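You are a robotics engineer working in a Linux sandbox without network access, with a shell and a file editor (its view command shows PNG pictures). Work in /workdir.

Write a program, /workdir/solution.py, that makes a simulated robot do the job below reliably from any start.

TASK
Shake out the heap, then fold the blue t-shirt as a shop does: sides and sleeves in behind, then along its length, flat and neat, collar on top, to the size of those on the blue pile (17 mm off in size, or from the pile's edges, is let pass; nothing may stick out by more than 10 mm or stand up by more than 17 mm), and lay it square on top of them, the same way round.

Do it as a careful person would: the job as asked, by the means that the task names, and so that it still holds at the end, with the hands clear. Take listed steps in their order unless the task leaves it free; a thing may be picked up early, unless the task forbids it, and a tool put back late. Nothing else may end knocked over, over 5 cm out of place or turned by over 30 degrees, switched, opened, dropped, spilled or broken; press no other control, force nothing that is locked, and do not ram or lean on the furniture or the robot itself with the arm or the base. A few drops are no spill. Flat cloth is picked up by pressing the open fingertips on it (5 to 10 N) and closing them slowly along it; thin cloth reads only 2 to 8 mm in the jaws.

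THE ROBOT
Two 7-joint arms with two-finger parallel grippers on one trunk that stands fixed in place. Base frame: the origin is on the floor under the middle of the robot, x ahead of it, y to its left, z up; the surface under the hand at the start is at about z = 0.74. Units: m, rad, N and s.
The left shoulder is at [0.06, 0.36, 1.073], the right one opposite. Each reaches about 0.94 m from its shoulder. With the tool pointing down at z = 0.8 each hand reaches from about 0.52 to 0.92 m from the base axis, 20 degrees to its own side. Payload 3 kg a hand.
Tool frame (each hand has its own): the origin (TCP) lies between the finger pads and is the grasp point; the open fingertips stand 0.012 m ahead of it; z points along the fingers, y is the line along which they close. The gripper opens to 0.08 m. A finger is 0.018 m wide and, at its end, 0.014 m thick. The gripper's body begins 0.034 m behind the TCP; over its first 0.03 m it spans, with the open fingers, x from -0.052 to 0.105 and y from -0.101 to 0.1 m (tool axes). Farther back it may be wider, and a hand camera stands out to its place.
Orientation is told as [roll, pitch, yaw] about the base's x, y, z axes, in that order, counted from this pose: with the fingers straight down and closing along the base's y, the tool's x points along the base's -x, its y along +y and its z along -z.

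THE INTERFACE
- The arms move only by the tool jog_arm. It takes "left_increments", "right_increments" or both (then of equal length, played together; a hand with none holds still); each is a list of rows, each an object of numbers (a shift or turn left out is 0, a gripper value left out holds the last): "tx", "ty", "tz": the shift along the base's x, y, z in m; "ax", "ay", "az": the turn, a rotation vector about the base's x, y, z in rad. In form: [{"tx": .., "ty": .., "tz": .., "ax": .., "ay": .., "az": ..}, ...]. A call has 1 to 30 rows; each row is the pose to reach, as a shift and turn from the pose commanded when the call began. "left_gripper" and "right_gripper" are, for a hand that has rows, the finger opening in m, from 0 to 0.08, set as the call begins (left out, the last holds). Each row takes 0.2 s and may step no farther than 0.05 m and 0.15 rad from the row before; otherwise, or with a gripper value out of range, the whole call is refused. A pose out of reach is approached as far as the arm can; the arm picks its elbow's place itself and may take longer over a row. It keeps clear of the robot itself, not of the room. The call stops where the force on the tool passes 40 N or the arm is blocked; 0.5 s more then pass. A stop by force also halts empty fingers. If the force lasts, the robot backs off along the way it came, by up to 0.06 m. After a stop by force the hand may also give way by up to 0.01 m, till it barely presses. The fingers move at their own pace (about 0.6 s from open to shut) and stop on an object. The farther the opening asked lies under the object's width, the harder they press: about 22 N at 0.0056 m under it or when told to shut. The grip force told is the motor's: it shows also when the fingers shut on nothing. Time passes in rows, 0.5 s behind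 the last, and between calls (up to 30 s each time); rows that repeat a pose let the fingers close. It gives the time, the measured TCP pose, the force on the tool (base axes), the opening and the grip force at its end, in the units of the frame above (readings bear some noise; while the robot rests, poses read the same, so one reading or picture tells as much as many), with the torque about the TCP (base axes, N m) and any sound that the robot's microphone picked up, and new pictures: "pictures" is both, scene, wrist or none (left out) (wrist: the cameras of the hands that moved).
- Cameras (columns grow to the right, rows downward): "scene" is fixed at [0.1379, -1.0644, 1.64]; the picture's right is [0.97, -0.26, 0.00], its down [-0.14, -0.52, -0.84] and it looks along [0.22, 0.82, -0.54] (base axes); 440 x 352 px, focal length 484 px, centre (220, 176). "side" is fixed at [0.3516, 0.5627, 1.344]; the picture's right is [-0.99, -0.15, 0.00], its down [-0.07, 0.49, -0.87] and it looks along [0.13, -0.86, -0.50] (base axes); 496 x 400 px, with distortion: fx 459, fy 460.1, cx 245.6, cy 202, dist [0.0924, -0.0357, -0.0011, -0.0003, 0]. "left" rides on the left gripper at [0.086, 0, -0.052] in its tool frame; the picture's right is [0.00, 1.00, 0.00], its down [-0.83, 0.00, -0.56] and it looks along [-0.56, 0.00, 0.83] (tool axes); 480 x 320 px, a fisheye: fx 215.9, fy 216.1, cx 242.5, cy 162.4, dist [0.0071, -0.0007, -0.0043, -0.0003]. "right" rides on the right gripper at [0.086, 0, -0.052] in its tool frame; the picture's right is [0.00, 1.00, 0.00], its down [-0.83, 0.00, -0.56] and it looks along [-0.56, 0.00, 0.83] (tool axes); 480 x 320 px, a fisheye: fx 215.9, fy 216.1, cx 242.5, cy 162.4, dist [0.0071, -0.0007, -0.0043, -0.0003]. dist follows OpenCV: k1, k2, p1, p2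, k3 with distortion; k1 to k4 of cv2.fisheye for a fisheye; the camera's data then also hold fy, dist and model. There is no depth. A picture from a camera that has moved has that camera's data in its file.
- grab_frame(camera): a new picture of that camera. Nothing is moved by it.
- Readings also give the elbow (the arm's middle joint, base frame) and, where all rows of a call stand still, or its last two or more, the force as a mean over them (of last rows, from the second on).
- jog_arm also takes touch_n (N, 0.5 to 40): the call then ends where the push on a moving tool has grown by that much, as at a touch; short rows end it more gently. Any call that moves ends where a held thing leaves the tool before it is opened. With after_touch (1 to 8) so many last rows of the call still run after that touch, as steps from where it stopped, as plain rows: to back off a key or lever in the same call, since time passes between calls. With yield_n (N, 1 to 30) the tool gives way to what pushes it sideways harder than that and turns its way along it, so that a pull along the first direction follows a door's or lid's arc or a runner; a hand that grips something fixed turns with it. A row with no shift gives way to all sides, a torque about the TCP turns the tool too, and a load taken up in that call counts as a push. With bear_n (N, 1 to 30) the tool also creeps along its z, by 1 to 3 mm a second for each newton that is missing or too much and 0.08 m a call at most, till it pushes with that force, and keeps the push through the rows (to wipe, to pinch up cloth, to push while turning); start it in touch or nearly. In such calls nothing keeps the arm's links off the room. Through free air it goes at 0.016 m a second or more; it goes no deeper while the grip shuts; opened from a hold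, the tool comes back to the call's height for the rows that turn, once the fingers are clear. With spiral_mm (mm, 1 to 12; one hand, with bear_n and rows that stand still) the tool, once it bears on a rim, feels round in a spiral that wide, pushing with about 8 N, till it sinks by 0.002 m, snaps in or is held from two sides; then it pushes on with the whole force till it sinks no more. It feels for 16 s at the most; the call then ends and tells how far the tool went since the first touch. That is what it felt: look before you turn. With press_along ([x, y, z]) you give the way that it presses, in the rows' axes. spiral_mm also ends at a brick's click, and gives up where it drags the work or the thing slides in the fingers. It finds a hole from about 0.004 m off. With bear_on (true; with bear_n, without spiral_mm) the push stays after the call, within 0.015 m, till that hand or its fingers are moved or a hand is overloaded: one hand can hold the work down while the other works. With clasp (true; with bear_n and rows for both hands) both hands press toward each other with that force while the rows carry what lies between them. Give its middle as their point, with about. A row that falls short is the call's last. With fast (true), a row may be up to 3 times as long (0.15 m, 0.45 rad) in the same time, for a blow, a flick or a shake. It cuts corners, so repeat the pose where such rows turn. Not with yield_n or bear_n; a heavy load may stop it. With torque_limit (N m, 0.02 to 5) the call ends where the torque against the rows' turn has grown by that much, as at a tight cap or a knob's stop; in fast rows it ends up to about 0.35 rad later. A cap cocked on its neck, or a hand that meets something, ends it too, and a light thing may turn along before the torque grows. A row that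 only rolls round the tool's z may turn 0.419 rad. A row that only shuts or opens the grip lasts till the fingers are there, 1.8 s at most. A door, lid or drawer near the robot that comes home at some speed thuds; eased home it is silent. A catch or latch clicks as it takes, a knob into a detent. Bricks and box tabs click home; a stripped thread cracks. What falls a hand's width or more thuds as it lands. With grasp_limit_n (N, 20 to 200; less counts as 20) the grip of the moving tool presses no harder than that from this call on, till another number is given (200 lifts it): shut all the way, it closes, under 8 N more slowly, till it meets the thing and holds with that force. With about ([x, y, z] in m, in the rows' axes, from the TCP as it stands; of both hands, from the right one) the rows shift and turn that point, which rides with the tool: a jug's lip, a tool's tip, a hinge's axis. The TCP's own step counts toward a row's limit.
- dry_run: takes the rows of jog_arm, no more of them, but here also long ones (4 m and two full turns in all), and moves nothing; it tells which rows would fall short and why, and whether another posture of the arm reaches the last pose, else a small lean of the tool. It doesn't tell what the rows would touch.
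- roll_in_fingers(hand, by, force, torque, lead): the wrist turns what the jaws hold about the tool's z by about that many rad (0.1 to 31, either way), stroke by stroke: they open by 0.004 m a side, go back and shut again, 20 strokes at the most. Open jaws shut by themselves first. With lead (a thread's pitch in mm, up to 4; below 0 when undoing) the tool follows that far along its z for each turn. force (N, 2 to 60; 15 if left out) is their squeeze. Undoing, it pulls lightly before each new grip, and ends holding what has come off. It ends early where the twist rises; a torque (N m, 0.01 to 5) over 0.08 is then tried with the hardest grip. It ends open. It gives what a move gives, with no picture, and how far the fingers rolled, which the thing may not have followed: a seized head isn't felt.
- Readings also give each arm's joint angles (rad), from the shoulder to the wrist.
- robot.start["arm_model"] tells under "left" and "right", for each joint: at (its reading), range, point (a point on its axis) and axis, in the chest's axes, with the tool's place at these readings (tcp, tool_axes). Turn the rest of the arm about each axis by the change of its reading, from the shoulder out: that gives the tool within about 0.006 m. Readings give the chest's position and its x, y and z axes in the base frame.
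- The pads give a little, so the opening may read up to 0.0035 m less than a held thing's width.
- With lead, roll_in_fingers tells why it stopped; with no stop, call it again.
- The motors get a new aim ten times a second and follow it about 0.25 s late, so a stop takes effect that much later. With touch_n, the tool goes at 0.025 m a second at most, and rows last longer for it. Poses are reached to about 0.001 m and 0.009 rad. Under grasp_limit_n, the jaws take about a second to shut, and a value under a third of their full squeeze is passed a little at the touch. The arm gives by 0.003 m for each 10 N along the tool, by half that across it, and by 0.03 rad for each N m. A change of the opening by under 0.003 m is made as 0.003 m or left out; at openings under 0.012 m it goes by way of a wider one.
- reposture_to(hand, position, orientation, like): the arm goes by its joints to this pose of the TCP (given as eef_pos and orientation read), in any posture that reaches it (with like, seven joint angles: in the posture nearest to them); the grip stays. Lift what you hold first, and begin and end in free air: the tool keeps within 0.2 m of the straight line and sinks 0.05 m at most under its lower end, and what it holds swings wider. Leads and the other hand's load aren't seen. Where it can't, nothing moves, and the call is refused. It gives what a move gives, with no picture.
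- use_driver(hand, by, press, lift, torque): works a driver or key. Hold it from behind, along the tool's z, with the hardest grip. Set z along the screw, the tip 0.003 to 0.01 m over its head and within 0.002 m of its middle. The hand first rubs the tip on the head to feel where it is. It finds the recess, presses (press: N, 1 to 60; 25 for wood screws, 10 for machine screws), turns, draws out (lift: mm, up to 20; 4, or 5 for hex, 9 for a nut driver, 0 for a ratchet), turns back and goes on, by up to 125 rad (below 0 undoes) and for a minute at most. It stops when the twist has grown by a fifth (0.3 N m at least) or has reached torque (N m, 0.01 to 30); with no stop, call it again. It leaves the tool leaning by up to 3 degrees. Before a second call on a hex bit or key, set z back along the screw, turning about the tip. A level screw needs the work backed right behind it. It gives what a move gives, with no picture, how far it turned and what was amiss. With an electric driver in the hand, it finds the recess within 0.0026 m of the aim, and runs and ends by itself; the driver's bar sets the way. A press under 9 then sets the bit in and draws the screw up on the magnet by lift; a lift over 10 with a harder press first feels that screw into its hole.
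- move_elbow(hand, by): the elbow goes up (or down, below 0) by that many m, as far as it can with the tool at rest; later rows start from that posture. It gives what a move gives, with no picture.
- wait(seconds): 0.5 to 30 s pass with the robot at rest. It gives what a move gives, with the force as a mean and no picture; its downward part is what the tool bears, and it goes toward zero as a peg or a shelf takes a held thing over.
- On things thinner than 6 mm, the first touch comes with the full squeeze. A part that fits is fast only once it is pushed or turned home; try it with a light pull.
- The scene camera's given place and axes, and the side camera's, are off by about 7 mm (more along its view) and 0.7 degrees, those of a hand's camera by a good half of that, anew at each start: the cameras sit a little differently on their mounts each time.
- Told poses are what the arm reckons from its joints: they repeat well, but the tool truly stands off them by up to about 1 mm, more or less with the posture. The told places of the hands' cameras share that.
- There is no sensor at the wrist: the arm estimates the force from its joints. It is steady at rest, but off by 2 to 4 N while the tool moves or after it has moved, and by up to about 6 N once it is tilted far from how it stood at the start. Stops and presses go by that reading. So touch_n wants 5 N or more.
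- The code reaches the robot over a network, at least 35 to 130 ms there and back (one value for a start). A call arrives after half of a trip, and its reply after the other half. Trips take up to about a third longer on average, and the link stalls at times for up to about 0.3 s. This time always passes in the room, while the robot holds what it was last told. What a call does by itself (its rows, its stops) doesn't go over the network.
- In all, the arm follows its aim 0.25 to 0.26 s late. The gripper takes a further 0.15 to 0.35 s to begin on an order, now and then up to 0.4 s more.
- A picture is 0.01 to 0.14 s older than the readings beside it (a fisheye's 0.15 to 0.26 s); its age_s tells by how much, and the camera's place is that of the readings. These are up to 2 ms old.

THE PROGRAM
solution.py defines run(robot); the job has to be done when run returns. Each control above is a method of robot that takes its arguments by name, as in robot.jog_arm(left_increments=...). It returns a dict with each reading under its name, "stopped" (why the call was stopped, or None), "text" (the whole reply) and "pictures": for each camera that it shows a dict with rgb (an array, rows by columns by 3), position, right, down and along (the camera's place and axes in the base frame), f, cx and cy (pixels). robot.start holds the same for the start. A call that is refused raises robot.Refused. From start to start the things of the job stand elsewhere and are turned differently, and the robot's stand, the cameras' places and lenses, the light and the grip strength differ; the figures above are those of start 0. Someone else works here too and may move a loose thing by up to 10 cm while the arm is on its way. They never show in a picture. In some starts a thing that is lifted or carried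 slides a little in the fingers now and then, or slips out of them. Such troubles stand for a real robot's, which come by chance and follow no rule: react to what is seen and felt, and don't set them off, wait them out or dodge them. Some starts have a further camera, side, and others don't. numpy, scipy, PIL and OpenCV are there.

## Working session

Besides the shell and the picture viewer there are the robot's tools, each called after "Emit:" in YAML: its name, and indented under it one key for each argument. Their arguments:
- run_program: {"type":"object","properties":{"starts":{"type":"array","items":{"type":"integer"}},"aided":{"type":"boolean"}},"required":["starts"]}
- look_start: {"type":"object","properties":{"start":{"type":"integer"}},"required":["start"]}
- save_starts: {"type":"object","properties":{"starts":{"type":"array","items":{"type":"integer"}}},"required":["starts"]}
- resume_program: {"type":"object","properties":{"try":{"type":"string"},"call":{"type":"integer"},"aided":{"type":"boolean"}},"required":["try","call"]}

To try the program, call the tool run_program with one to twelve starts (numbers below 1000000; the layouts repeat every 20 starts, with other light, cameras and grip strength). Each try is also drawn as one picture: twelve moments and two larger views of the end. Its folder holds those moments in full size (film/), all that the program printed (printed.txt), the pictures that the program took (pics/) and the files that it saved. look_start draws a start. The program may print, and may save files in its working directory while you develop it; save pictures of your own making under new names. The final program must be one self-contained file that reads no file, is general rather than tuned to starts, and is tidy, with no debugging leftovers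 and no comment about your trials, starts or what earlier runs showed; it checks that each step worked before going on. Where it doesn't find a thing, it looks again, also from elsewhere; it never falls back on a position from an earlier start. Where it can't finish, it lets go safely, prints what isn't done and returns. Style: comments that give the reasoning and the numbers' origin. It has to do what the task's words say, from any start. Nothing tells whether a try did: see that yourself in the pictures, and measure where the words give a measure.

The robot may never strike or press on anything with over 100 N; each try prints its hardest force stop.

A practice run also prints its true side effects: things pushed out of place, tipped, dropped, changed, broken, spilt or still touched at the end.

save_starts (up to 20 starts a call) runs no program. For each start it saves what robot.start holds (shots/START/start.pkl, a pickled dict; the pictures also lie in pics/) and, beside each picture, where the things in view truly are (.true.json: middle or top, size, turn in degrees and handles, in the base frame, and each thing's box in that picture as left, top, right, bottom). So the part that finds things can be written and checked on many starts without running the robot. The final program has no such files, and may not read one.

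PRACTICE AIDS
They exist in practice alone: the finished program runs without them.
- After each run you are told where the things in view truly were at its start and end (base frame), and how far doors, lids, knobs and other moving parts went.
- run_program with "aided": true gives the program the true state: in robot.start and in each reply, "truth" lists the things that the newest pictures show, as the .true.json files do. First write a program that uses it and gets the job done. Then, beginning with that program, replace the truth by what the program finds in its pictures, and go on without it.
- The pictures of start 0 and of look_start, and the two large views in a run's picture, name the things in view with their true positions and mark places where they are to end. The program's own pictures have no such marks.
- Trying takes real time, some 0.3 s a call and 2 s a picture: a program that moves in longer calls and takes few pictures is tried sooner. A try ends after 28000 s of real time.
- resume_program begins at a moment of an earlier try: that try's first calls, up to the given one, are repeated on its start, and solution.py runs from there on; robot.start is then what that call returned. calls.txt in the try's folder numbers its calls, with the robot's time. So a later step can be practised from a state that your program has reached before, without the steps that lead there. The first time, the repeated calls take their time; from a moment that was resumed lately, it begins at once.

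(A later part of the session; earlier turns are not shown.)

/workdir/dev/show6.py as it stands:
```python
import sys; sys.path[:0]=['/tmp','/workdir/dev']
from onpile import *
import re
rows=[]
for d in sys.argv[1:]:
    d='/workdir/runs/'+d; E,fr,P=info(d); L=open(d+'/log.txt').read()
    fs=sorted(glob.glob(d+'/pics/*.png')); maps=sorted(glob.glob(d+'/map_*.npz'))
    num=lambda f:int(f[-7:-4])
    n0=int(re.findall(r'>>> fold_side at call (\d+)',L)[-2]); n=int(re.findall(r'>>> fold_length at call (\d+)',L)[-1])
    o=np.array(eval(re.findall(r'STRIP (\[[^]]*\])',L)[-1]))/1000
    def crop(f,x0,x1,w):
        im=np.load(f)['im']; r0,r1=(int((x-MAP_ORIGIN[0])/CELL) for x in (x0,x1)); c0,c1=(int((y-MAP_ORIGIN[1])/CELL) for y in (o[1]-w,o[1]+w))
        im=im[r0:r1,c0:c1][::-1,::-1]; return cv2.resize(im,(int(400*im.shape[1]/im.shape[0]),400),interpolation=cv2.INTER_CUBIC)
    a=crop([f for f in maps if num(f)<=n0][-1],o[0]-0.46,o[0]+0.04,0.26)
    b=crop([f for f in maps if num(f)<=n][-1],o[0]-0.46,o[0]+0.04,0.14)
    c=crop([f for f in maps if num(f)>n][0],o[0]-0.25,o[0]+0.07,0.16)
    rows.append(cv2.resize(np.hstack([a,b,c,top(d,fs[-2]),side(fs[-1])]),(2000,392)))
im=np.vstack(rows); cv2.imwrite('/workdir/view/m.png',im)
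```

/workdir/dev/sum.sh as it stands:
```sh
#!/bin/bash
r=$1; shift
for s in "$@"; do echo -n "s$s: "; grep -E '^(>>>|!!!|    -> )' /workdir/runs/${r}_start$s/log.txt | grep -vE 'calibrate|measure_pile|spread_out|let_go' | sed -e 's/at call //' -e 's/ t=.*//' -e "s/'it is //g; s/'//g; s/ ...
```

Emit:
run_program:
  starts: [67,70,73,79,65,68,76,61]
  aided: true

```text
start 67: the program ran to its end; ended at 509 s after 265 calls; force stops 0; side effects: none; picture: runs/035_start67/film.png
truly, at the start (base frame, m): blue t-shirt middle [0.42, -0.187, 0.774], its own corners (two of the hem, then the upper outer ends) [[0.409, -0.22, 0.741], [0.398, -0.163, 0.742], [0.411, -0.074, 0.741], [0.463, -0.24, 0.741]], the middle of its top edge [0.415, -0.162, 0.797], 18% lying open; folded blue t-shirt middle [0.486, -0.447, 0.771], turned -96.0 degrees; folded blue t-shirt middle [0.496, -0.45, 0.75], turned -98.0 degrees; icing bottle middle [0.388, -0.69, 0.791], turned -90.0 degrees; icing bottle middle [0.468, -0.69, 0.791], turned -90.0 degrees; icing bottle middle [0.548, -0.69, 0.791], turned -90.0 degrees; star nozzle middle [0.438, -0.76, 0.759], turned -90.0 degrees; round nozzle middle [0.378, -0.76, 0.758], turned -90.0 degrees; grass nozzle middle [0.498, -0.76, 0.756], turned -90.0 degrees; washing basket middle [0.759, -0.439, 0.777], turned -92.0 degrees; small dropper bottle middle [0.308, 0.269, 0.773], turned -115.0 degrees
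truly, at the end (base frame, m): blue t-shirt middle [0.476, -0.442, 0.793], its own corners (two of the hem, then the upper outer ends) [[0.558, -0.427, 0.794], [0.545, -0.507, 0.789], [0.548, -0.427, 0.801], [0.495, -0.422, 0.786]], the middle of its top edge [0.585, -0.431, 0.785], 30% lying open; small dropper bottle middle [0.348, 0.395, 0.773], turned -115.0 degrees; colour holder middle [0.418, 0.395, 0.753], turned -90.0 degrees; small dropper bottle middle [0.348, 0.479, 0.773], turned -90.0 degrees; folded blue t-shirt middle [0.486, -0.447, 0.771], turned -96.0 degrees; small dropper bottle middle [0.308, 0.437, 0.773], turned -65.0 degrees; small dropper bottle middle [0.348, 0.311, 0.773], turned -65.0 degrees; small dropper bottle middle [0.308, 0.353, 0.773], turned -90.0 degrees; striped tea towel middle [0.607, 0.404, 0.767], its own corners [[0.62, 0.546, 0.766], [0.542, 0.404, 0.745], [0.688, 0.302, 0.747], [0.677, 0.388, 0.745]], 20% lying open; folded blue t-shirt middle [0.496, -0.45, 0.75], turned -98.0 degrees; small dropper bottle middle [0.308, 0.521, 0.773], turned -115.0 degrees; towel tray middle [0.593, 0.395, 0.752], turned -90.0 degrees; icing bottle middle [0.468, -0.69, 0.791], turned -90.0 degrees; small dropper bottle middle [0.308, 0.269, 0.773], turned -115.0 degrees; icing bottle middle [0.388, -0.69, 0.791], turned -90.0 degrees; icing bottle middle [0.548, -0.69, 0.791], turned -90.0 degrees

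start 70: the program ran to its end; ended at 470 s after 275 calls; force stops 0; side effects: none; picture: runs/035_start70/film.png
truly, at the start (base frame, m): blue t-shirt middle [0.52, -0.087, 0.774], its own corners (two of the hem, then the upper outer ends) [[0.509, -0.121, 0.741], [0.498, -0.063, 0.742], [0.511, 0.025, 0.741], [0.563, -0.14, 0.741]], the middle of its top edge [0.515, -0.063, 0.797], 18% lying open; small dropper bottle middle [0.408, 0.369, 0.773], turned -115.0 degrees; folded blue t-shirt middle [0.559, -0.343, 0.771], turned -105.0 degrees; small dropper bottle middle [0.448, 0.411, 0.773], turned -65.0 degrees; folded blue t-shirt middle [0.568, -0.343, 0.75], turned -107.0 degrees; small dropper bottle middle [0.408, 0.453, 0.773], turned -90.0 degrees; colour holder middle [0.518, 0.495, 0.753], turned -90.0 degrees; small dropper bottle middle [0.448, 0.495, 0.773], turned -115.0 degrees; striped tea towel middle [0.707, 0.504, 0.767], its own corners [[0.72, 0.646, 0.766], [0.642, 0.504, 0.745], [0.788, 0.402, 0.747], [0.777, 0.488, 0.745]], 20% lying open; towel tray middle [0.693, 0.495, 0.752], turned -90.0 degrees; icing bottle middle [0.488, -0.59, 0.791], turned -90.0 degrees
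truly, at the end (base frame, m): blue t-shirt middle [0.553, -0.337, 0.793], its own corners (two of the hem, then the upper outer ends) [[0.624, -0.32, 0.787], [0.579, -0.461, 0.76], [0.596, -0.333, 0.809], [0.567, -0.297, 0.796]], the middle of its top edge [0.659, -0.368, 0.783], 29% lying open; small dropper bottle middle [0.448, 0.411, 0.773], turned -65.0 degrees; small dropper bottle middle [0.408, 0.453, 0.773], turned -90.0 degrees; small dropper bottle middle [0.408, 0.369, 0.773], turned -115.0 degrees; small dropper bottle middle [0.448, 0.495, 0.773], turned -115.0 degrees; icing bottle middle [0.488, -0.59, 0.791], turned -90.0 degrees; small dropper bottle middle [0.408, 0.537, 0.773], turned -65.0 degrees; colour holder middle [0.518, 0.495, 0.753], turned -90.0 degrees; small dropper bottle middle [0.448, 0.579, 0.773], turned -90.0 degrees; icing bottle middle [0.568, -0.59, 0.791], turned -90.0 degrees; small dropper bottle middle [0.408, 0.621, 0.773], turned -115.0 degrees; folded blue t-shirt middle [0.559, -0.343, 0.771], turned -105.0 degrees; round nozzle middle [0.478, -0.66, 0.758], turned -90.0 degrees; icing bottle middle [0.648, -0.59, 0.791], turned -90.0 degrees; star nozzle middle [0.538, -0.66, 0.759], turned -90.0 degrees; folded blue t-shirt middle [0.568, -0.343, 0.75], turned -107.0 degrees

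start 73: the program ran to its end; ended at 513 s after 271 calls; force stops 0; side effects: none; picture: runs/035_start73/film.png
truly, at the start (base frame, m): blue t-shirt middle [0.47, -0.187, 0.774], its own corners (two of the hem, then the upper outer ends) [[0.459, -0.22, 0.741], [0.448, -0.163, 0.742], [0.461, -0.074, 0.741], [0.513, -0.24, 0.741]], the middle of its top edge [0.465, -0.162, 0.797], 18% lying open; folded blue t-shirt middle [0.494, -0.414, 0.771], turned -96.0 degrees; folded blue t-shirt middle [0.504, -0.417, 0.75], turned -99.0 degrees; icing bottle middle [0.438, -0.69, 0.791], turned -90.0 degrees; icing bottle middle [0.518, -0.69, 0.791], turned -90.0 degrees; icing bottle middle [0.598, -0.69, 0.791], turned -90.0 degrees; star nozzle middle [0.488, -0.76, 0.759], turned -90.0 degrees; round nozzle middle [0.428, -0.76, 0.758], turned -90.0 degrees; grass nozzle middle [0.548, -0.76, 0.756], turned -90.0 degrees; small dropper bottle middle [0.358, 0.269, 0.773], turned -115.0 degrees; small dropper bottle middle [0.398, 0.311, 0.773], turned -65.0 degrees; washing basket middle [0.791, -0.42, 0.777], turned -100.0 degrees
truly, at the end (base frame, m): blue t-shirt middle [0.488, -0.41, 0.791], its own corners (two of the hem, then the upper outer ends) [[0.555, -0.389, 0.788], [0.555, -0.538, 0.764], [0.537, -0.404, 0.798], [0.515, -0.408, 0.786]], the middle of its top edge [0.604, -0.416, 0.783], 32% lying open; small dropper bottle middle [0.398, 0.395, 0.773], turned -115.0 degrees; small dropper bottle middle [0.398, 0.479, 0.773], turned -90.0 degrees; small dropper bottle middle [0.358, 0.437, 0.773], turned -65.0 degrees; colour holder middle [0.468, 0.395, 0.753], turned -90.0 degrees; small dropper bottle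 middle [0.358, 0.353, 0.773], turned -90.0 degrees; small dropper bottle middle [0.398, 0.311, 0.773], turned -65.0 degrees; small dropper bottle middle [0.358, 0.521, 0.773], turned -115.0 degrees; folded blue t-shirt middle [0.494, -0.414, 0.771], turned -96.0 degrees; small dropper bottle middle [0.358, 0.269, 0.773], turned -115.0 degrees; folded blue t-shirt middle [0.504, -0.417, 0.75], turned -99.0 degrees; icing bottle middle [0.438, -0.69, 0.791], turned -90.0 degrees; striped tea towel middle [0.657, 0.404, 0.767], its own corners [[0.67, 0.546, 0.766], [0.592, 0.404, 0.745], [0.738, 0.302, 0.747], [0.727, 0.388, 0.745]], 20% lying open; icing bottle middle [0.518, -0.69, 0.791], turned -90.0 degrees; towel tray middle [0.643, 0.395, 0.752], turned -90.0 degrees; icing bottle middle [0.598, -0.69, 0.791], turned -90.0 degrees

start 79: the program ran to its end; ended at 583 s after 309 calls; force stops 1, the hardest at 40 N; side effects: none; picture: runs/035_start79/film.png
truly, at the start (base frame, m): blue t-shirt middle [0.42, -0.187, 0.774], its own corners (two of the hem, then the upper outer ends) [[0.409, -0.22, 0.741], [0.398, -0.163, 0.742], [0.411, -0.074, 0.741], [0.463, -0.24, 0.741]], the middle of its top edge [0.415, -0.162, 0.797], 18% lying open; folded blue t-shirt middle [0.458, -0.409, 0.771], turned -104.0 degrees; folded blue t-shirt middle [0.467, -0.409, 0.75], turned -107.0 degrees; icing bottle middle [0.468, -0.69, 0.791], turned -90.0 degrees; icing bottle middle [0.548, -0.69, 0.791], turned -90.0 degrees; icing bottle middle [0.388, -0.69, 0.791], turned -90.0 degrees; washing basket middle [0.744, -0.462, 0.777], turned -94.0 degrees; grass nozzle middle [0.498, -0.76, 0.756], turned -90.0 degrees; star nozzle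 middle [0.438, -0.76, 0.759], turned -90.0 degrees
truly, at the end (base frame, m): blue t-shirt middle [0.452, -0.404, 0.793], its own corners (two of the hem, then the upper outer ends) [[0.519, -0.4, 0.79], [0.512, -0.455, 0.787], [0.509, -0.399, 0.793], [0.489, -0.36, 0.793]], the middle of its top edge [0.569, -0.432, 0.784], 29% lying open; colour holder middle [0.418, 0.395, 0.753], turned -90.0 degrees; folded blue t-shirt middle [0.458, -0.409, 0.771], turned -104.0 degrees; striped tea towel middle [0.607, 0.404, 0.767], its own corners [[0.62, 0.546, 0.766], [0.542, 0.404, 0.745], [0.688, 0.302, 0.747], [0.677, 0.388, 0.745]], 20% lying open; folded blue t-shirt middle [0.467, -0.41, 0.75], turned -106.0 degrees; towel tray middle [0.593, 0.395, 0.752], turned -90.0 degrees; icing bottle middle [0.468, -0.69, 0.791], turned -90.0 degrees; icing bottle middle [0.388, -0.69, 0.791], turned -90.0 degrees; icing bottle middle [0.548, -0.69, 0.791], turned -90.0 degrees; star nozzle middle [0.438, -0.76, 0.759], turned -90.0 degrees; grass nozzle middle [0.498, -0.76, 0.756], turned -90.0 degrees; round nozzle middle [0.378, -0.76, 0.758], turned -90.0 degrees

start 65: the program ran to its end; ended at 412 s after 223 calls; force stops 0; side effects: none; picture: runs/035_start65/film.png
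truly, at the start (base frame, m): blue t-shirt middle [0.418, -0.068, 0.776], its own corners (two of the hem, then the upper outer ends) [[0.353, -0.067, 0.742], [0.413, -0.062, 0.741], [0.455, -0.163, 0.741], [0.365, 0.008, 0.746]], the middle of its top edge [0.506, -0.069, 0.75], 19% lying open; folded blue t-shirt middle [0.421, -0.369, 0.771], turned -80.0 degrees; folded blue t-shirt middle [0.432, -0.357, 0.75], turned -83.0 degrees; washing basket middle [0.757, -0.34, 0.777], turned -84.0 degrees; icing bottle middle [0.548, -0.59, 0.791], turned -90.0 degrees; icing bottle middle [0.468, -0.59, 0.791], turned -90.0 degrees; icing bottle middle [0.388, -0.59, 0.791], turned -90.0 degrees; grass nozzle middle [0.498, -0.66, 0.756], turned -90.0 degrees; small dropper bottle middle [0.348, 0.411, 0.773], turned -65.0 degrees; small dropper bottle middle [0.308, 0.369, 0.773], turned -115.0 degrees; star nozzle middle [0.438, -0.66, 0.759], turned -90.0 degrees; striped tea towel middle [0.607, 0.504, 0.767], its own corners [[0.62, 0.646, 0.766], [0.542, 0.504, 0.745], [0.688, 0.402, 0.747], [0.677, 0.488, 0.745]], 20% lying open
truly, at the end (base frame, m): blue t-shirt middle [0.409, -0.369, 0.794], its own corners (two of the hem, then the upper outer ends) [[0.486, -0.356, 0.788], [0.492, -0.398, 0.788], [0.45, -0.314, 0.8], [0.391, -0.361, 0.791]], the middle of its top edge [0.518, -0.34, 0.785], 26% lying open; small dropper bottle middle [0.348, 0.411, 0.773], turned -65.0 degrees; icing bottle middle [0.468, -0.59, 0.791], turned -90.0 degrees; small dropper bottle middle [0.348, 0.495, 0.773], turned -115.0 degrees; icing bottle middle [0.388, -0.59, 0.791], turned -90.0 degrees; colour holder middle [0.418, 0.495, 0.753], turned -90.0 degrees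; small dropper bottle middle [0.308, 0.453, 0.773], turned -90.0 degrees; icing bottle middle [0.548, -0.59, 0.791], turned -90.0 degrees; small dropper bottle middle [0.308, 0.369, 0.773], turned -115.0 degrees; folded blue t-shirt middle [0.421, -0.369, 0.771], turned -80.0 degrees; striped tea towel middle [0.607, 0.504, 0.767], its own corners [[0.62, 0.646, 0.766], [0.542, 0.504, 0.745], [0.688, 0.402, 0.747], [0.677, 0.488, 0.745]], 20% lying open; small dropper bottle middle [0.308, 0.537, 0.773], turned -65.0 degrees; small dropper bottle middle [0.348, 0.579, 0.773], turned -90.0 degrees; towel tray middle [0.593, 0.495, 0.752], turned -90.0 degrees; folded blue t-shirt middle [0.432, -0.357, 0.75], turned -83.0 degrees; star nozzle middle [0.438, -0.66, 0.759], turned -90.0 degrees

start 68: the program ran to its end; ended at 678 s after 350 calls; force stops 2, the hardest at 40 N; side effects: none; picture: runs/035_start68/film.png
truly, at the start (base frame, m): blue t-shirt middle [0.47, -0.087, 0.774], its own corners (two of the hem, then the upper outer ends) [[0.459, -0.12, 0.741], [0.448, -0.063, 0.742], [0.461, 0.026, 0.741], [0.513, -0.14, 0.741]], the middle of its top edge [0.465, -0.062, 0.797], 18% lying open; folded blue t-shirt middle [0.499, -0.373, 0.771], turned -91.0 degrees; folded blue t-shirt middle [0.509, -0.371, 0.75], turned -94.0 degrees; washing basket middle [0.803, -0.325, 0.777], turned -83.0 degrees; icing bottle middle [0.518, -0.59, 0.791], turned -90.0 degrees; icing bottle middle [0.438, -0.59, 0.791], turned -90.0 degrees; icing bottle middle [0.598, -0.59, 0.791], turned -90.0 degrees; small dropper bottle middle [0.358, 0.369, 0.773], turned -115.0 degrees; small dropper bottle middle [0.398, 0.411, 0.773],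 turned -65.0 degrees; striped tea towel middle [0.657, 0.504, 0.767], its own corners [[0.67, 0.646, 0.766], [0.592, 0.504, 0.745], [0.738, 0.402, 0.747], [0.727, 0.488, 0.745]], 20% lying open; towel tray middle [0.643, 0.495, 0.752], turned -90.0 degrees; colour holder middle [0.468, 0.495, 0.753], turned -90.0 degrees
truly, at the end (base frame, m): blue t-shirt middle [0.491, -0.367, 0.793], its own corners (two of the hem, then the upper outer ends) [[0.559, -0.337, 0.79], [0.555, -0.438, 0.788], [0.549, -0.339, 0.802], [0.516, -0.333, 0.79]], the middle of its top edge [0.605, -0.37, 0.783], 29% lying open; small dropper bottle middle [0.398, 0.411, 0.773], turned -65.0 degrees; small dropper bottle middle [0.398, 0.495, 0.773], turned -115.0 degrees; small dropper bottle middle [0.358, 0.453, 0.773], turned -90.0 degrees; small dropper bottle middle [0.358, 0.369, 0.773], turned -115.0 degrees; icing bottle middle [0.438, -0.59, 0.791], turned -90.0 degrees; colour holder middle [0.468, 0.495, 0.753], turned -90.0 degrees; icing bottle middle [0.518, -0.59, 0.791], turned -90.0 degrees; small dropper bottle middle [0.358, 0.537, 0.773], turned -65.0 degrees; small dropper bottle middle [0.398, 0.579, 0.773], turned -90.0 degrees; folded blue t-shirt middle [0.499, -0.373, 0.771], turned -91.0 degrees; icing bottle middle [0.598, -0.59, 0.791], turned -90.0 degrees; folded blue t-shirt middle [0.509, -0.371, 0.75], turned -94.0 degrees; star nozzle middle [0.488, -0.66, 0.759], turned -90.0 degrees; round nozzle middle [0.428, -0.66, 0.758], turned -90.0 degrees; small dropper bottle middle [0.358, 0.621, 0.773], turned -115.0 degrees

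start 76: the program ran to its end; ended at 477 s after 253 calls; force stops 1, the hardest at 40 N; side effects: none; picture: runs/035_start76/film.png
truly, at the start (base frame, m): blue t-shirt middle [0.42, -0.087, 0.774], its own corners (two of the hem, then the upper outer ends) [[0.409, -0.121, 0.741], [0.398, -0.063, 0.742], [0.411, 0.025, 0.741], [0.463, -0.14, 0.741]], the middle of its top edge [0.415, -0.063, 0.797], 18% lying open; folded blue t-shirt middle [0.449, -0.333, 0.771], turned -72.0 degrees; folded blue t-shirt middle [0.457, -0.323, 0.75], turned -74.0 degrees; washing basket middle [0.748, -0.316, 0.777], turned -101.0 degrees; icing bottle middle [0.548, -0.59, 0.791], turned -90.0 degrees; icing bottle middle [0.468, -0.59, 0.791], turned -90.0 degrees; light switch rocker middle [0.884, -0.55, 1.193], turned to 7.0 degrees (shut -7.0, open 7.0); icing bottle middle [0.388, -0.59, 0.791], turned -90.0 degrees; grass nozzle middle [0.498, -0.66, 0.756], turned -90.0 degrees; small dropper bottle middle [0.308, 0.369, 0.773], turned -115.0 degrees; star nozzle middle [0.438, -0.66, 0.759], turned -90.0 degrees; small dropper bottle middle [0.348, 0.411, 0.773], turned -65.0 degrees
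truly, at the end (base frame, m): blue t-shirt middle [0.441, -0.337, 0.793], its own corners (two of the hem, then the upper outer ends) [[0.523, -0.277, 0.792], [0.519, -0.33, 0.788], [0.465, -0.292, 0.802], [0.447, -0.316, 0.786]], the middle of its top edge [0.539, -0.305, 0.788], 28% lying open; small dropper bottle middle [0.348, 0.411, 0.773], turned -65.0 degrees; icing bottle middle [0.468, -0.59, 0.791], turned -90.0 degrees; small dropper bottle middle [0.348, 0.495, 0.773], turned -115.0 degrees; icing bottle middle [0.388, -0.59, 0.791], turned -90.0 degrees; colour holder middle [0.418, 0.495, 0.753], turned -90.0 degrees; small dropper bottle middle [0.308, 0.453, 0.773], turned -90.0 degrees; icing bottle middle [0.548, -0.59, 0.791], turned -90.0 degrees; small dropper bottle middle [0.308, 0.369, 0.773], turned -115.0 degrees; striped tea towel middle [0.607, 0.504, 0.767], its own corners [[0.62, 0.646, 0.766], [0.542, 0.504, 0.745], [0.688, 0.402, 0.747], [0.677, 0.488, 0.745]], 20% lying open; small dropper bottle middle [0.308, 0.537, 0.773], turned -65.0 degrees; folded blue t-shirt middle [0.449, -0.333, 0.771], turned -72.0 degrees; towel tray middle [0.593, 0.495, 0.752], turned -90.0 degrees; star nozzle middle [0.438, -0.66, 0.759], turned -90.0 degrees; grass nozzle middle [0.498, -0.66, 0.756], turned -90.0 degrees; round nozzle middle [0.378, -0.66, 0.758], turned -90.0 degrees
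truly, parts that move: light switch rocker turns from -7 (shut) to 7 (open) degrees: 7 at the start, 7 to 7 on the way, 7 at the end

start 61: the program ran to its end; ended at 677 s after 346 calls; force stops 1, the hardest at 40 N; side effects: none; picture: runs/035_start61/film.png
truly, at the start (base frame, m): blue t-shirt middle [0.464, -0.082, 0.776], its own corners (two of the hem, then the upper outer ends) [[0.529, -0.082, 0.742], [0.469, -0.088, 0.741], [0.427, 0.013, 0.741], [0.517, -0.158, 0.746]], the middle of its top edge [0.376, -0.081, 0.75], 19% lying open; folded blue t-shirt middle [0.46, -0.351, 0.771], turned -90.0 degrees; folded blue t-shirt middle [0.47, -0.348, 0.75], turned -93.0 degrees; washing basket middle [0.785, -0.333, 0.777], turned -93.0 degrees; icing bottle middle [0.598, -0.59, 0.791], turned -90.0 degrees; icing bottle middle [0.518, -0.59, 0.791], turned -90.0 degrees; icing bottle middle [0.438, -0.59, 0.791], turned -90.0 degrees; small dropper bottle middle [0.358, 0.369, 0.773], turned -115.0 degrees; small dropper bottle middle [0.398, 0.411, 0.773], turned -65.0 degrees; grass nozzle middle [0.548, -0.66, 0.756], turned -90.0 degrees; star nozzle middle [0.488, -0.66, 0.759], turned -90.0 degrees
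truly, at the end (base frame, m): blue t-shirt middle [0.451, -0.345, 0.793], its own corners (two of the hem, then the upper outer ends) [[0.557, -0.297, 0.793], [0.525, -0.383, 0.789], [0.49, -0.288, 0.799], [0.439, -0.35, 0.787]], the middle of its top edge [0.568, -0.335, 0.783], 29% lying open; small dropper bottle middle [0.398, 0.411, 0.773], turned -65.0 degrees; small dropper bottle middle [0.398, 0.495, 0.773], turned -115.0 degrees; small dropper bottle middle [0.358, 0.453, 0.773], turned -90.0 degrees; small dropper bottle middle [0.358, 0.369, 0.773], turned -115.0 degrees; icing bottle middle [0.438, -0.59, 0.791], turned -90.0 degrees; colour holder middle [0.468, 0.495, 0.753], turned -90.0 degrees; icing bottle middle [0.518, -0.59, 0.791], turned -90.0 degrees; small dropper bottle middle [0.358, 0.537, 0.773], turned -65.0 degrees; small dropper bottle middle [0.398, 0.579, 0.773], turned -90.0 degrees; folded blue t-shirt middle [0.46, -0.351, 0.771], turned -90.0 degrees; icing bottle middle [0.598, -0.59, 0.791], turned -90.0 degrees; star nozzle middle [0.488, -0.66, 0.759], turned -90.0 degrees; round nozzle middle [0.428, -0.66, 0.758], turned -90.0 degrees; small dropper bottle middle [0.358, 0.621, 0.773], turned -115.0 degrees; folded blue t-shirt middle [0.47, -0.348, 0.75], turned -93.0 degrees
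```

```bash
cd /workdir; dev/sum.sh 035 67 70 73 79 65 68 76 61; for s in 67 70 73 79 65 68 76 61; do echo s$s; grep -hE 'FOLD|STRIP|PACKET|ONPILE|EMBLEM' runs/035_start$s/log.txt | cut -c1-200; done; python3 dev/show6.py 035_start67 035_start70 035_start73 035_start79
```

```text
s67: shake_out 28|span 0.454|cuffs 66|span 0.354|U 102|turn_over 84|no pair|cuffs 84|span 0.452|!!! cuffs 93: a move was stopped: stopped in row 9 (left hand): the held thing left the to|cuffs 102|no pair|shake_out 102|span 0.454|U -23|turn_over 141|span 0.302|D -179|flat 1 [4, 8] [238, 204] hem [5, 3]|open_sleeve 156|flat 0 [5, 12] [246, 244] hem [8, 8]|fold_sides 163|fold_side 163|push_in 174|fold_side 190|push_in 201|fold_length 226|stack 240|inspect_stack 257|t=509.0 real=3156
s70: shake_out 29|span 0.454|cuffs 71|span 0.421|D -83|notflat 93 [24, 56] [124, 178] hem [78, 105]|cuffs 88|span 0.346|U -95|turn_over 105|no pair|cuffs 105|span 0.453|U 0|turn_over 122|span 0.302|D 178|flat 0 [3, 6] [241, 239] hem [3, -7]|fold_sides 140|fold_side 140|push_in 154|fold_side 187|push_in 201|!!! fault a side of the shirt is not folded straight|fold_length 232|!!! fault something sticks out of the folded shirt|stack 249|inspect_stack 267|t=470.1 real=2800
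s73: shake_out 28|span 0.455|cuffs 67|span 0.353|U 97|turn_over 84|no pair|cuffs 84|span 0.412|U -3|turn_over 101|span 0.301|D -177|notflat 4 [5, 8] [188, 235] hem [23, 20]|cuffs 117|span 0.454|U 0|turn_over 133|span 0.302|D -177|flat 3 [3, 4] [224, 250] hem [3, 6]|open_sleeve 148|flat 2 [2, 5] [232, 250] hem [1, 5]|fold_sides 155|fold_side 155|push_in 166|fold_side 193|push_in 204|fold_length 229|!!! fault something sticks out of the folded shirt|stack 246|inspect_stack 263|!!! fault the shirt stands out over the piles edge|t=512.9 real=3028
s79: shake_out 28|span 0.455|cuffs 67|span 0.455|cuffs 83|span 0.454|D 7|notflat -174 [27, 54] [239, 243] hem [98, 103]|cuffs 99|no pair|shake_out 99|!!! shake_out 105: a move was stopped: stopped in row 5 (right hand): the held thing left |cuffs 109|span 0.454|cuffs 125|span 0.454|D 6|notflat -174 [28, 53] [237, 244] hem [99, 102]|shake_out 141|span 0.454|cuffs 167|span 0.454|U 2|turn_over 184|span 0.302|D -178|flat 0 [3, 9] [197, 241] hem [-6, 3]|open_sleeve 199|flat 1 [4, 11] [248, 242] hem [-2, 4]|fold_sides 206|fold_side 206|push_in 217|fold_side 233|push_in 244|fold_length 269|stack 283|inspect_stack 301|t=582.7 real=3589
s65: shake_out 29|span 0.455|U -20|turn_over 69|span 0.302|D 178|notflat 3 [2, 5] [227, 195] hem [33, 16]|cuffs 84|span 0.455|U 11|turn_over 99|span 0.302|D 178|flat -1 [4, 7] [243, 203] hem [0, -5]|open_sleeve 114|flat -1 [4, 7] [245, 245] hem [-5, -1]|fold_sides 121|fold_side 121|push_in 132|fold_side 148|push_in 159|fold_length 184|stack 198|inspect_stack 215|t=411.5 real=2097
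s68: shake_out 29|!!! stretch 58: a move was stopped: stopped in row 7 (left hand): the force on the tool ch|!!! shake_out 58: a move was stopped: stopped in row 7 (left hand): the force on the tool |shake_out 67|span 0.455|cuffs 109|span 0.451|U 9|turn_over 126|span 0.300|D 179|notflat 0 [9, 13] [242, 168] hem [11, 8]|cuffs 141|span 0.419|cuffs 157|span 0.454|shake_out 173|span 0.455|cuffs 214|span 0.454|U -4|turn_over 231|span 0.301|D -176|flat 3 [3, 5] [246, 242] hem [-1, 2]|fold_sides 246|fold_side 246|push_in 258|fold_side 274|push_in 285|fold_length 310|!!! fault something sticks out of the folded shirt|stack 324|inspect_stack 342|t=678.0 real=4183
s76: shake_out 29|span 0.455|cuffs 70|span 0.414|D -83|notflat 93 [23, 51] [121, 186] hem [79, 102]|cuffs 87|span 0.340|U -20|turn_over 103|span 0.301|D -102|notflat 80 [4, 6] [206, 221] hem [17, 5]|cuffs 119|span 0.454|U 3|turn_over 135|span 0.302|D -180|flat 1 [3, 6] [240, 238] hem [-4, -4]|fold_sides 151|fold_side 151|push_in 162|fold_side 178|push_in 189|fold_length 214|stack 228|inspect_stack 245|t=476.9 real=2861
s61: shake_out 29|span 0.453|cuffs 67|span 0.404|U -3|turn_over 84|span 0.302|U 178|turn_over 99|no pair|cuffs 99|no pair|shake_out 99|span 0.456|cuffs 128|span 0.423|D -76|notflat 105 [33, 40] [79, 218] hem [10, 3]|cuffs 145|span 0.311|U -7|turn_over 167|span 0.300|D -179|notflat 1 [9, 12] [187, 236] hem [13, 9]|cuffs 182|span 0.454|U -1|turn_over 197|span 0.301|D 177|flat -1 [3, 7] [210, 198] hem [4, -2]|open_sleeve 213|open_sleeve 216|flat -5 [5, 6] [230, 203] hem [7, 5]|open_sleeve 225|flat -5 [5, 7] [232, 220] hem [9, 7]|fold_sides 232|fold_side 232|push_in 243|fold_side 259|push_in 270|!!! fault the shirt is not folded to the piles width|!!! fault a side of the shirt is not folded straight|fold_length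 306|stack 320|inspect_stack 338|t=676.8 real=4029
s67
    STRIP [748, -50] width 168 [166, 168, 170, 170, 174, 174, 172, 170, 170, 170, 168, 168, 168, 168, 166, 170, 168] off [2, 1, -1, -1, -1, -1, 0, 0, 0, 0, 0, 0, 0, 0, 0, 0, 1]
    PACKET [-99, 95, -3, 201]
    FOLD [549, -55] 4.2 width 189 at v [2, 199] skew 3.5
    EMBLEM 0 [1, -31] [2, -32]
    EMBLEM 0.02 [17, -29] [2, -32]
    ONPILE [-104, 105, -112, 111]
s70
    STRIP [841, 36] width 170 [194, 196, 194, 188, 186, 180, 174, 172, 172, 168, 166, 168, 170, 170, 172, 170, 168] off [-2, -3, -4, 0, 1, 2, 5, 4, 3, 1, 0, -1, -1, -1, 0, -1, -2]
    PACKET [-111, 98, -2, 204]
    FOLD [651, 29] 2.5 width 195 at v [5, 190] skew 1.9
    EMBLEM 0 [3, -33] [2, -32]
    EMBLEM 0.02 [4, -25] [2, -32]
    ONPILE [-106, 101, -112, 112]
s73
    STRIP [794, -35] width 178 [194, 194, 190, 192, 192, 192, 190, 190, 186, 188, 186, 180, 178, 176, 176, 174, 168] off [-3, -2, 0, 0, 0, 0, 2, 2, 3, 2, 1, 1, 0, 0, -2, -3, -1]
    PACKET [-112, 105, -3, 203]
    FOLD [599, -35] -4.0 width 207 at v [-4, 196] skew -5.2
    EMBLEM 0 [4, -33] [2, -32]
    EMBLEM 0.02 [12, -24] [2, -32]
    ONPILE [-111, 110, -113, 117]
s79
    STRIP [738, -20] width 180 [173, 175, 178, 178, 179, 180, 178, 176, 178, 178, 178, 179, 180, 180, 181, 182, 181] off [0, 0, 1, 1, 0, 0, 0, 1, 0, -1, -1, -2, -1, -1, 0, 1, 2]
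    PACKET [-98, 96, -4, 207]
    FOLD [550, -36] 3.7 width 191 at v [3, 189] skew -0.4
    EMBLEM 0 [1, -32] [1, -32]
    EMBLEM 0.02 [2, -23] [1, -32]
    ONPILE [-100, 103, -113, 119]
s65
    STRIP [728, 50] width 161 [144, 148, 154, 158, 162, 164, 165, 165, 164, 164, 164, 161, 161, 163, 161, 160, 158] off [1, 1, 1, -1, 0, -1, 0, 0, 1, 0, 0, -1, -1, 1, 0, 1, 0]
    PACKET [-89, 88, -1, 200]
    FOLD [534, 45] 0.6 width 172 at v [0, 193] skew -0.9
    EMBLEM 0 [3, -33] [2, -32]
    EMBLEM 0.02 [15, -34] [2, -32]
    ONPILE [-94, 96, -117, 111]
s68
    STRIP [789, 57] width 168 [170, 171, 173, 175, 175, 174, 170, 165, 166, 168, 168, 166, 168, 172, 174, 175, 175] off [-4, -3, 0, 0, 1, 1, 2, 4, 4, 1, 0, -2, -2, -1, -1, -1, 0]
    PACKET [-101, 99, -2, 200]
    FOLD [596, 46] 2.8 width 189 at v [4, 193] skew 0.7
    EMBLEM 0 [3, -32] [2, -32]
    EMBLEM 0.02 [11, -23] [2, -32]
    ONPILE [-98, 103, -112, 116]
s76
    STRIP [732, 85] width 171 [149, 150, 155, 158, 162, 165, 167, 168, 168, 167, 168, 170, 172, 172, 171, 171, 177] off [1, 1, 0, -1, -1, -1, 0, 1, 1, 1, 1, 1, 0, 0, -1, -2, 1]
    PACKET [-93, 91, -2, 212]
    FOLD [536, 65] 6.7 width 181 at v [0, 198] skew 0.9
    EMBLEM 0 [1, -32] [2, -32]
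    EMBLEM 0.02 [-4, -37] [2, -32]
    ONPILE [-104, 105, -112, 106]
s61
    STRIP [785, 76] width 162 [170, 178, 184, 182, 182, 180, 180, 176, 172, 170, 168, 166, 162, 162, 158, 154, 148] off [-5, -1, 1, 2, 2, 0, 0, 2, 2, 0, 1, 0, -1, -1, -1, -1, -1]
    PACKET [-103, 97, -3, 192]
    FOLD [589, 78] -2.0 width 192 at v [2, 196] skew -0.9
    EMBLEM 0 [4, -33] [2, -32]
    EMBLEM 0.02 [8, -29] [2, -32]
    ONPILE [-98, 96, -112, 118]
/035_start67 top 0.811 corners u,v [[94, -105], [-89, -101], [-85, 93], [110, 82]] neck [26. 97.] centre [  4. -10.] 0.793
/035_start70 top 0.815 corners u,v [[-73, -107], [-85, 91], [93, 93], [95, -105]] neck [  2. 103.] centre [ 4. -7.] 0.793
/035_start73 top 0.809 corners u,v [[-101, -96], [-114, 78], [106, 96], [98, -104]] neck [ 10. 110.] centre [ 3. -6.] 0.791
/035_start79 top 0.813 corners u,v [[-87, -101], [-85, 96], [103, 90], [97, -102]] neck [  5. 113.] centre [ 3. -7.] 0.793
```

```bash
cd /workdir; ls; wc -l src/*.py; ls runs 2>/dev/null | tail -20
```

```text
dev
pics
runs
shots
solution.py
src
start0
view
  236 src/a_arms.py
  278 src/b_eyes.py
  157 src/c_shape.py
  765 src/d_job.py
 1436 total
030_start31
031_start21
032_start21
033_start21
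034_start40
034_start42
034_start43
034_start44
034_start47
034_start50
034_start53
034_start59
035_start61
035_start65
035_start67
035_start68
035_start70
035_start73
035_start76
035_start79
```

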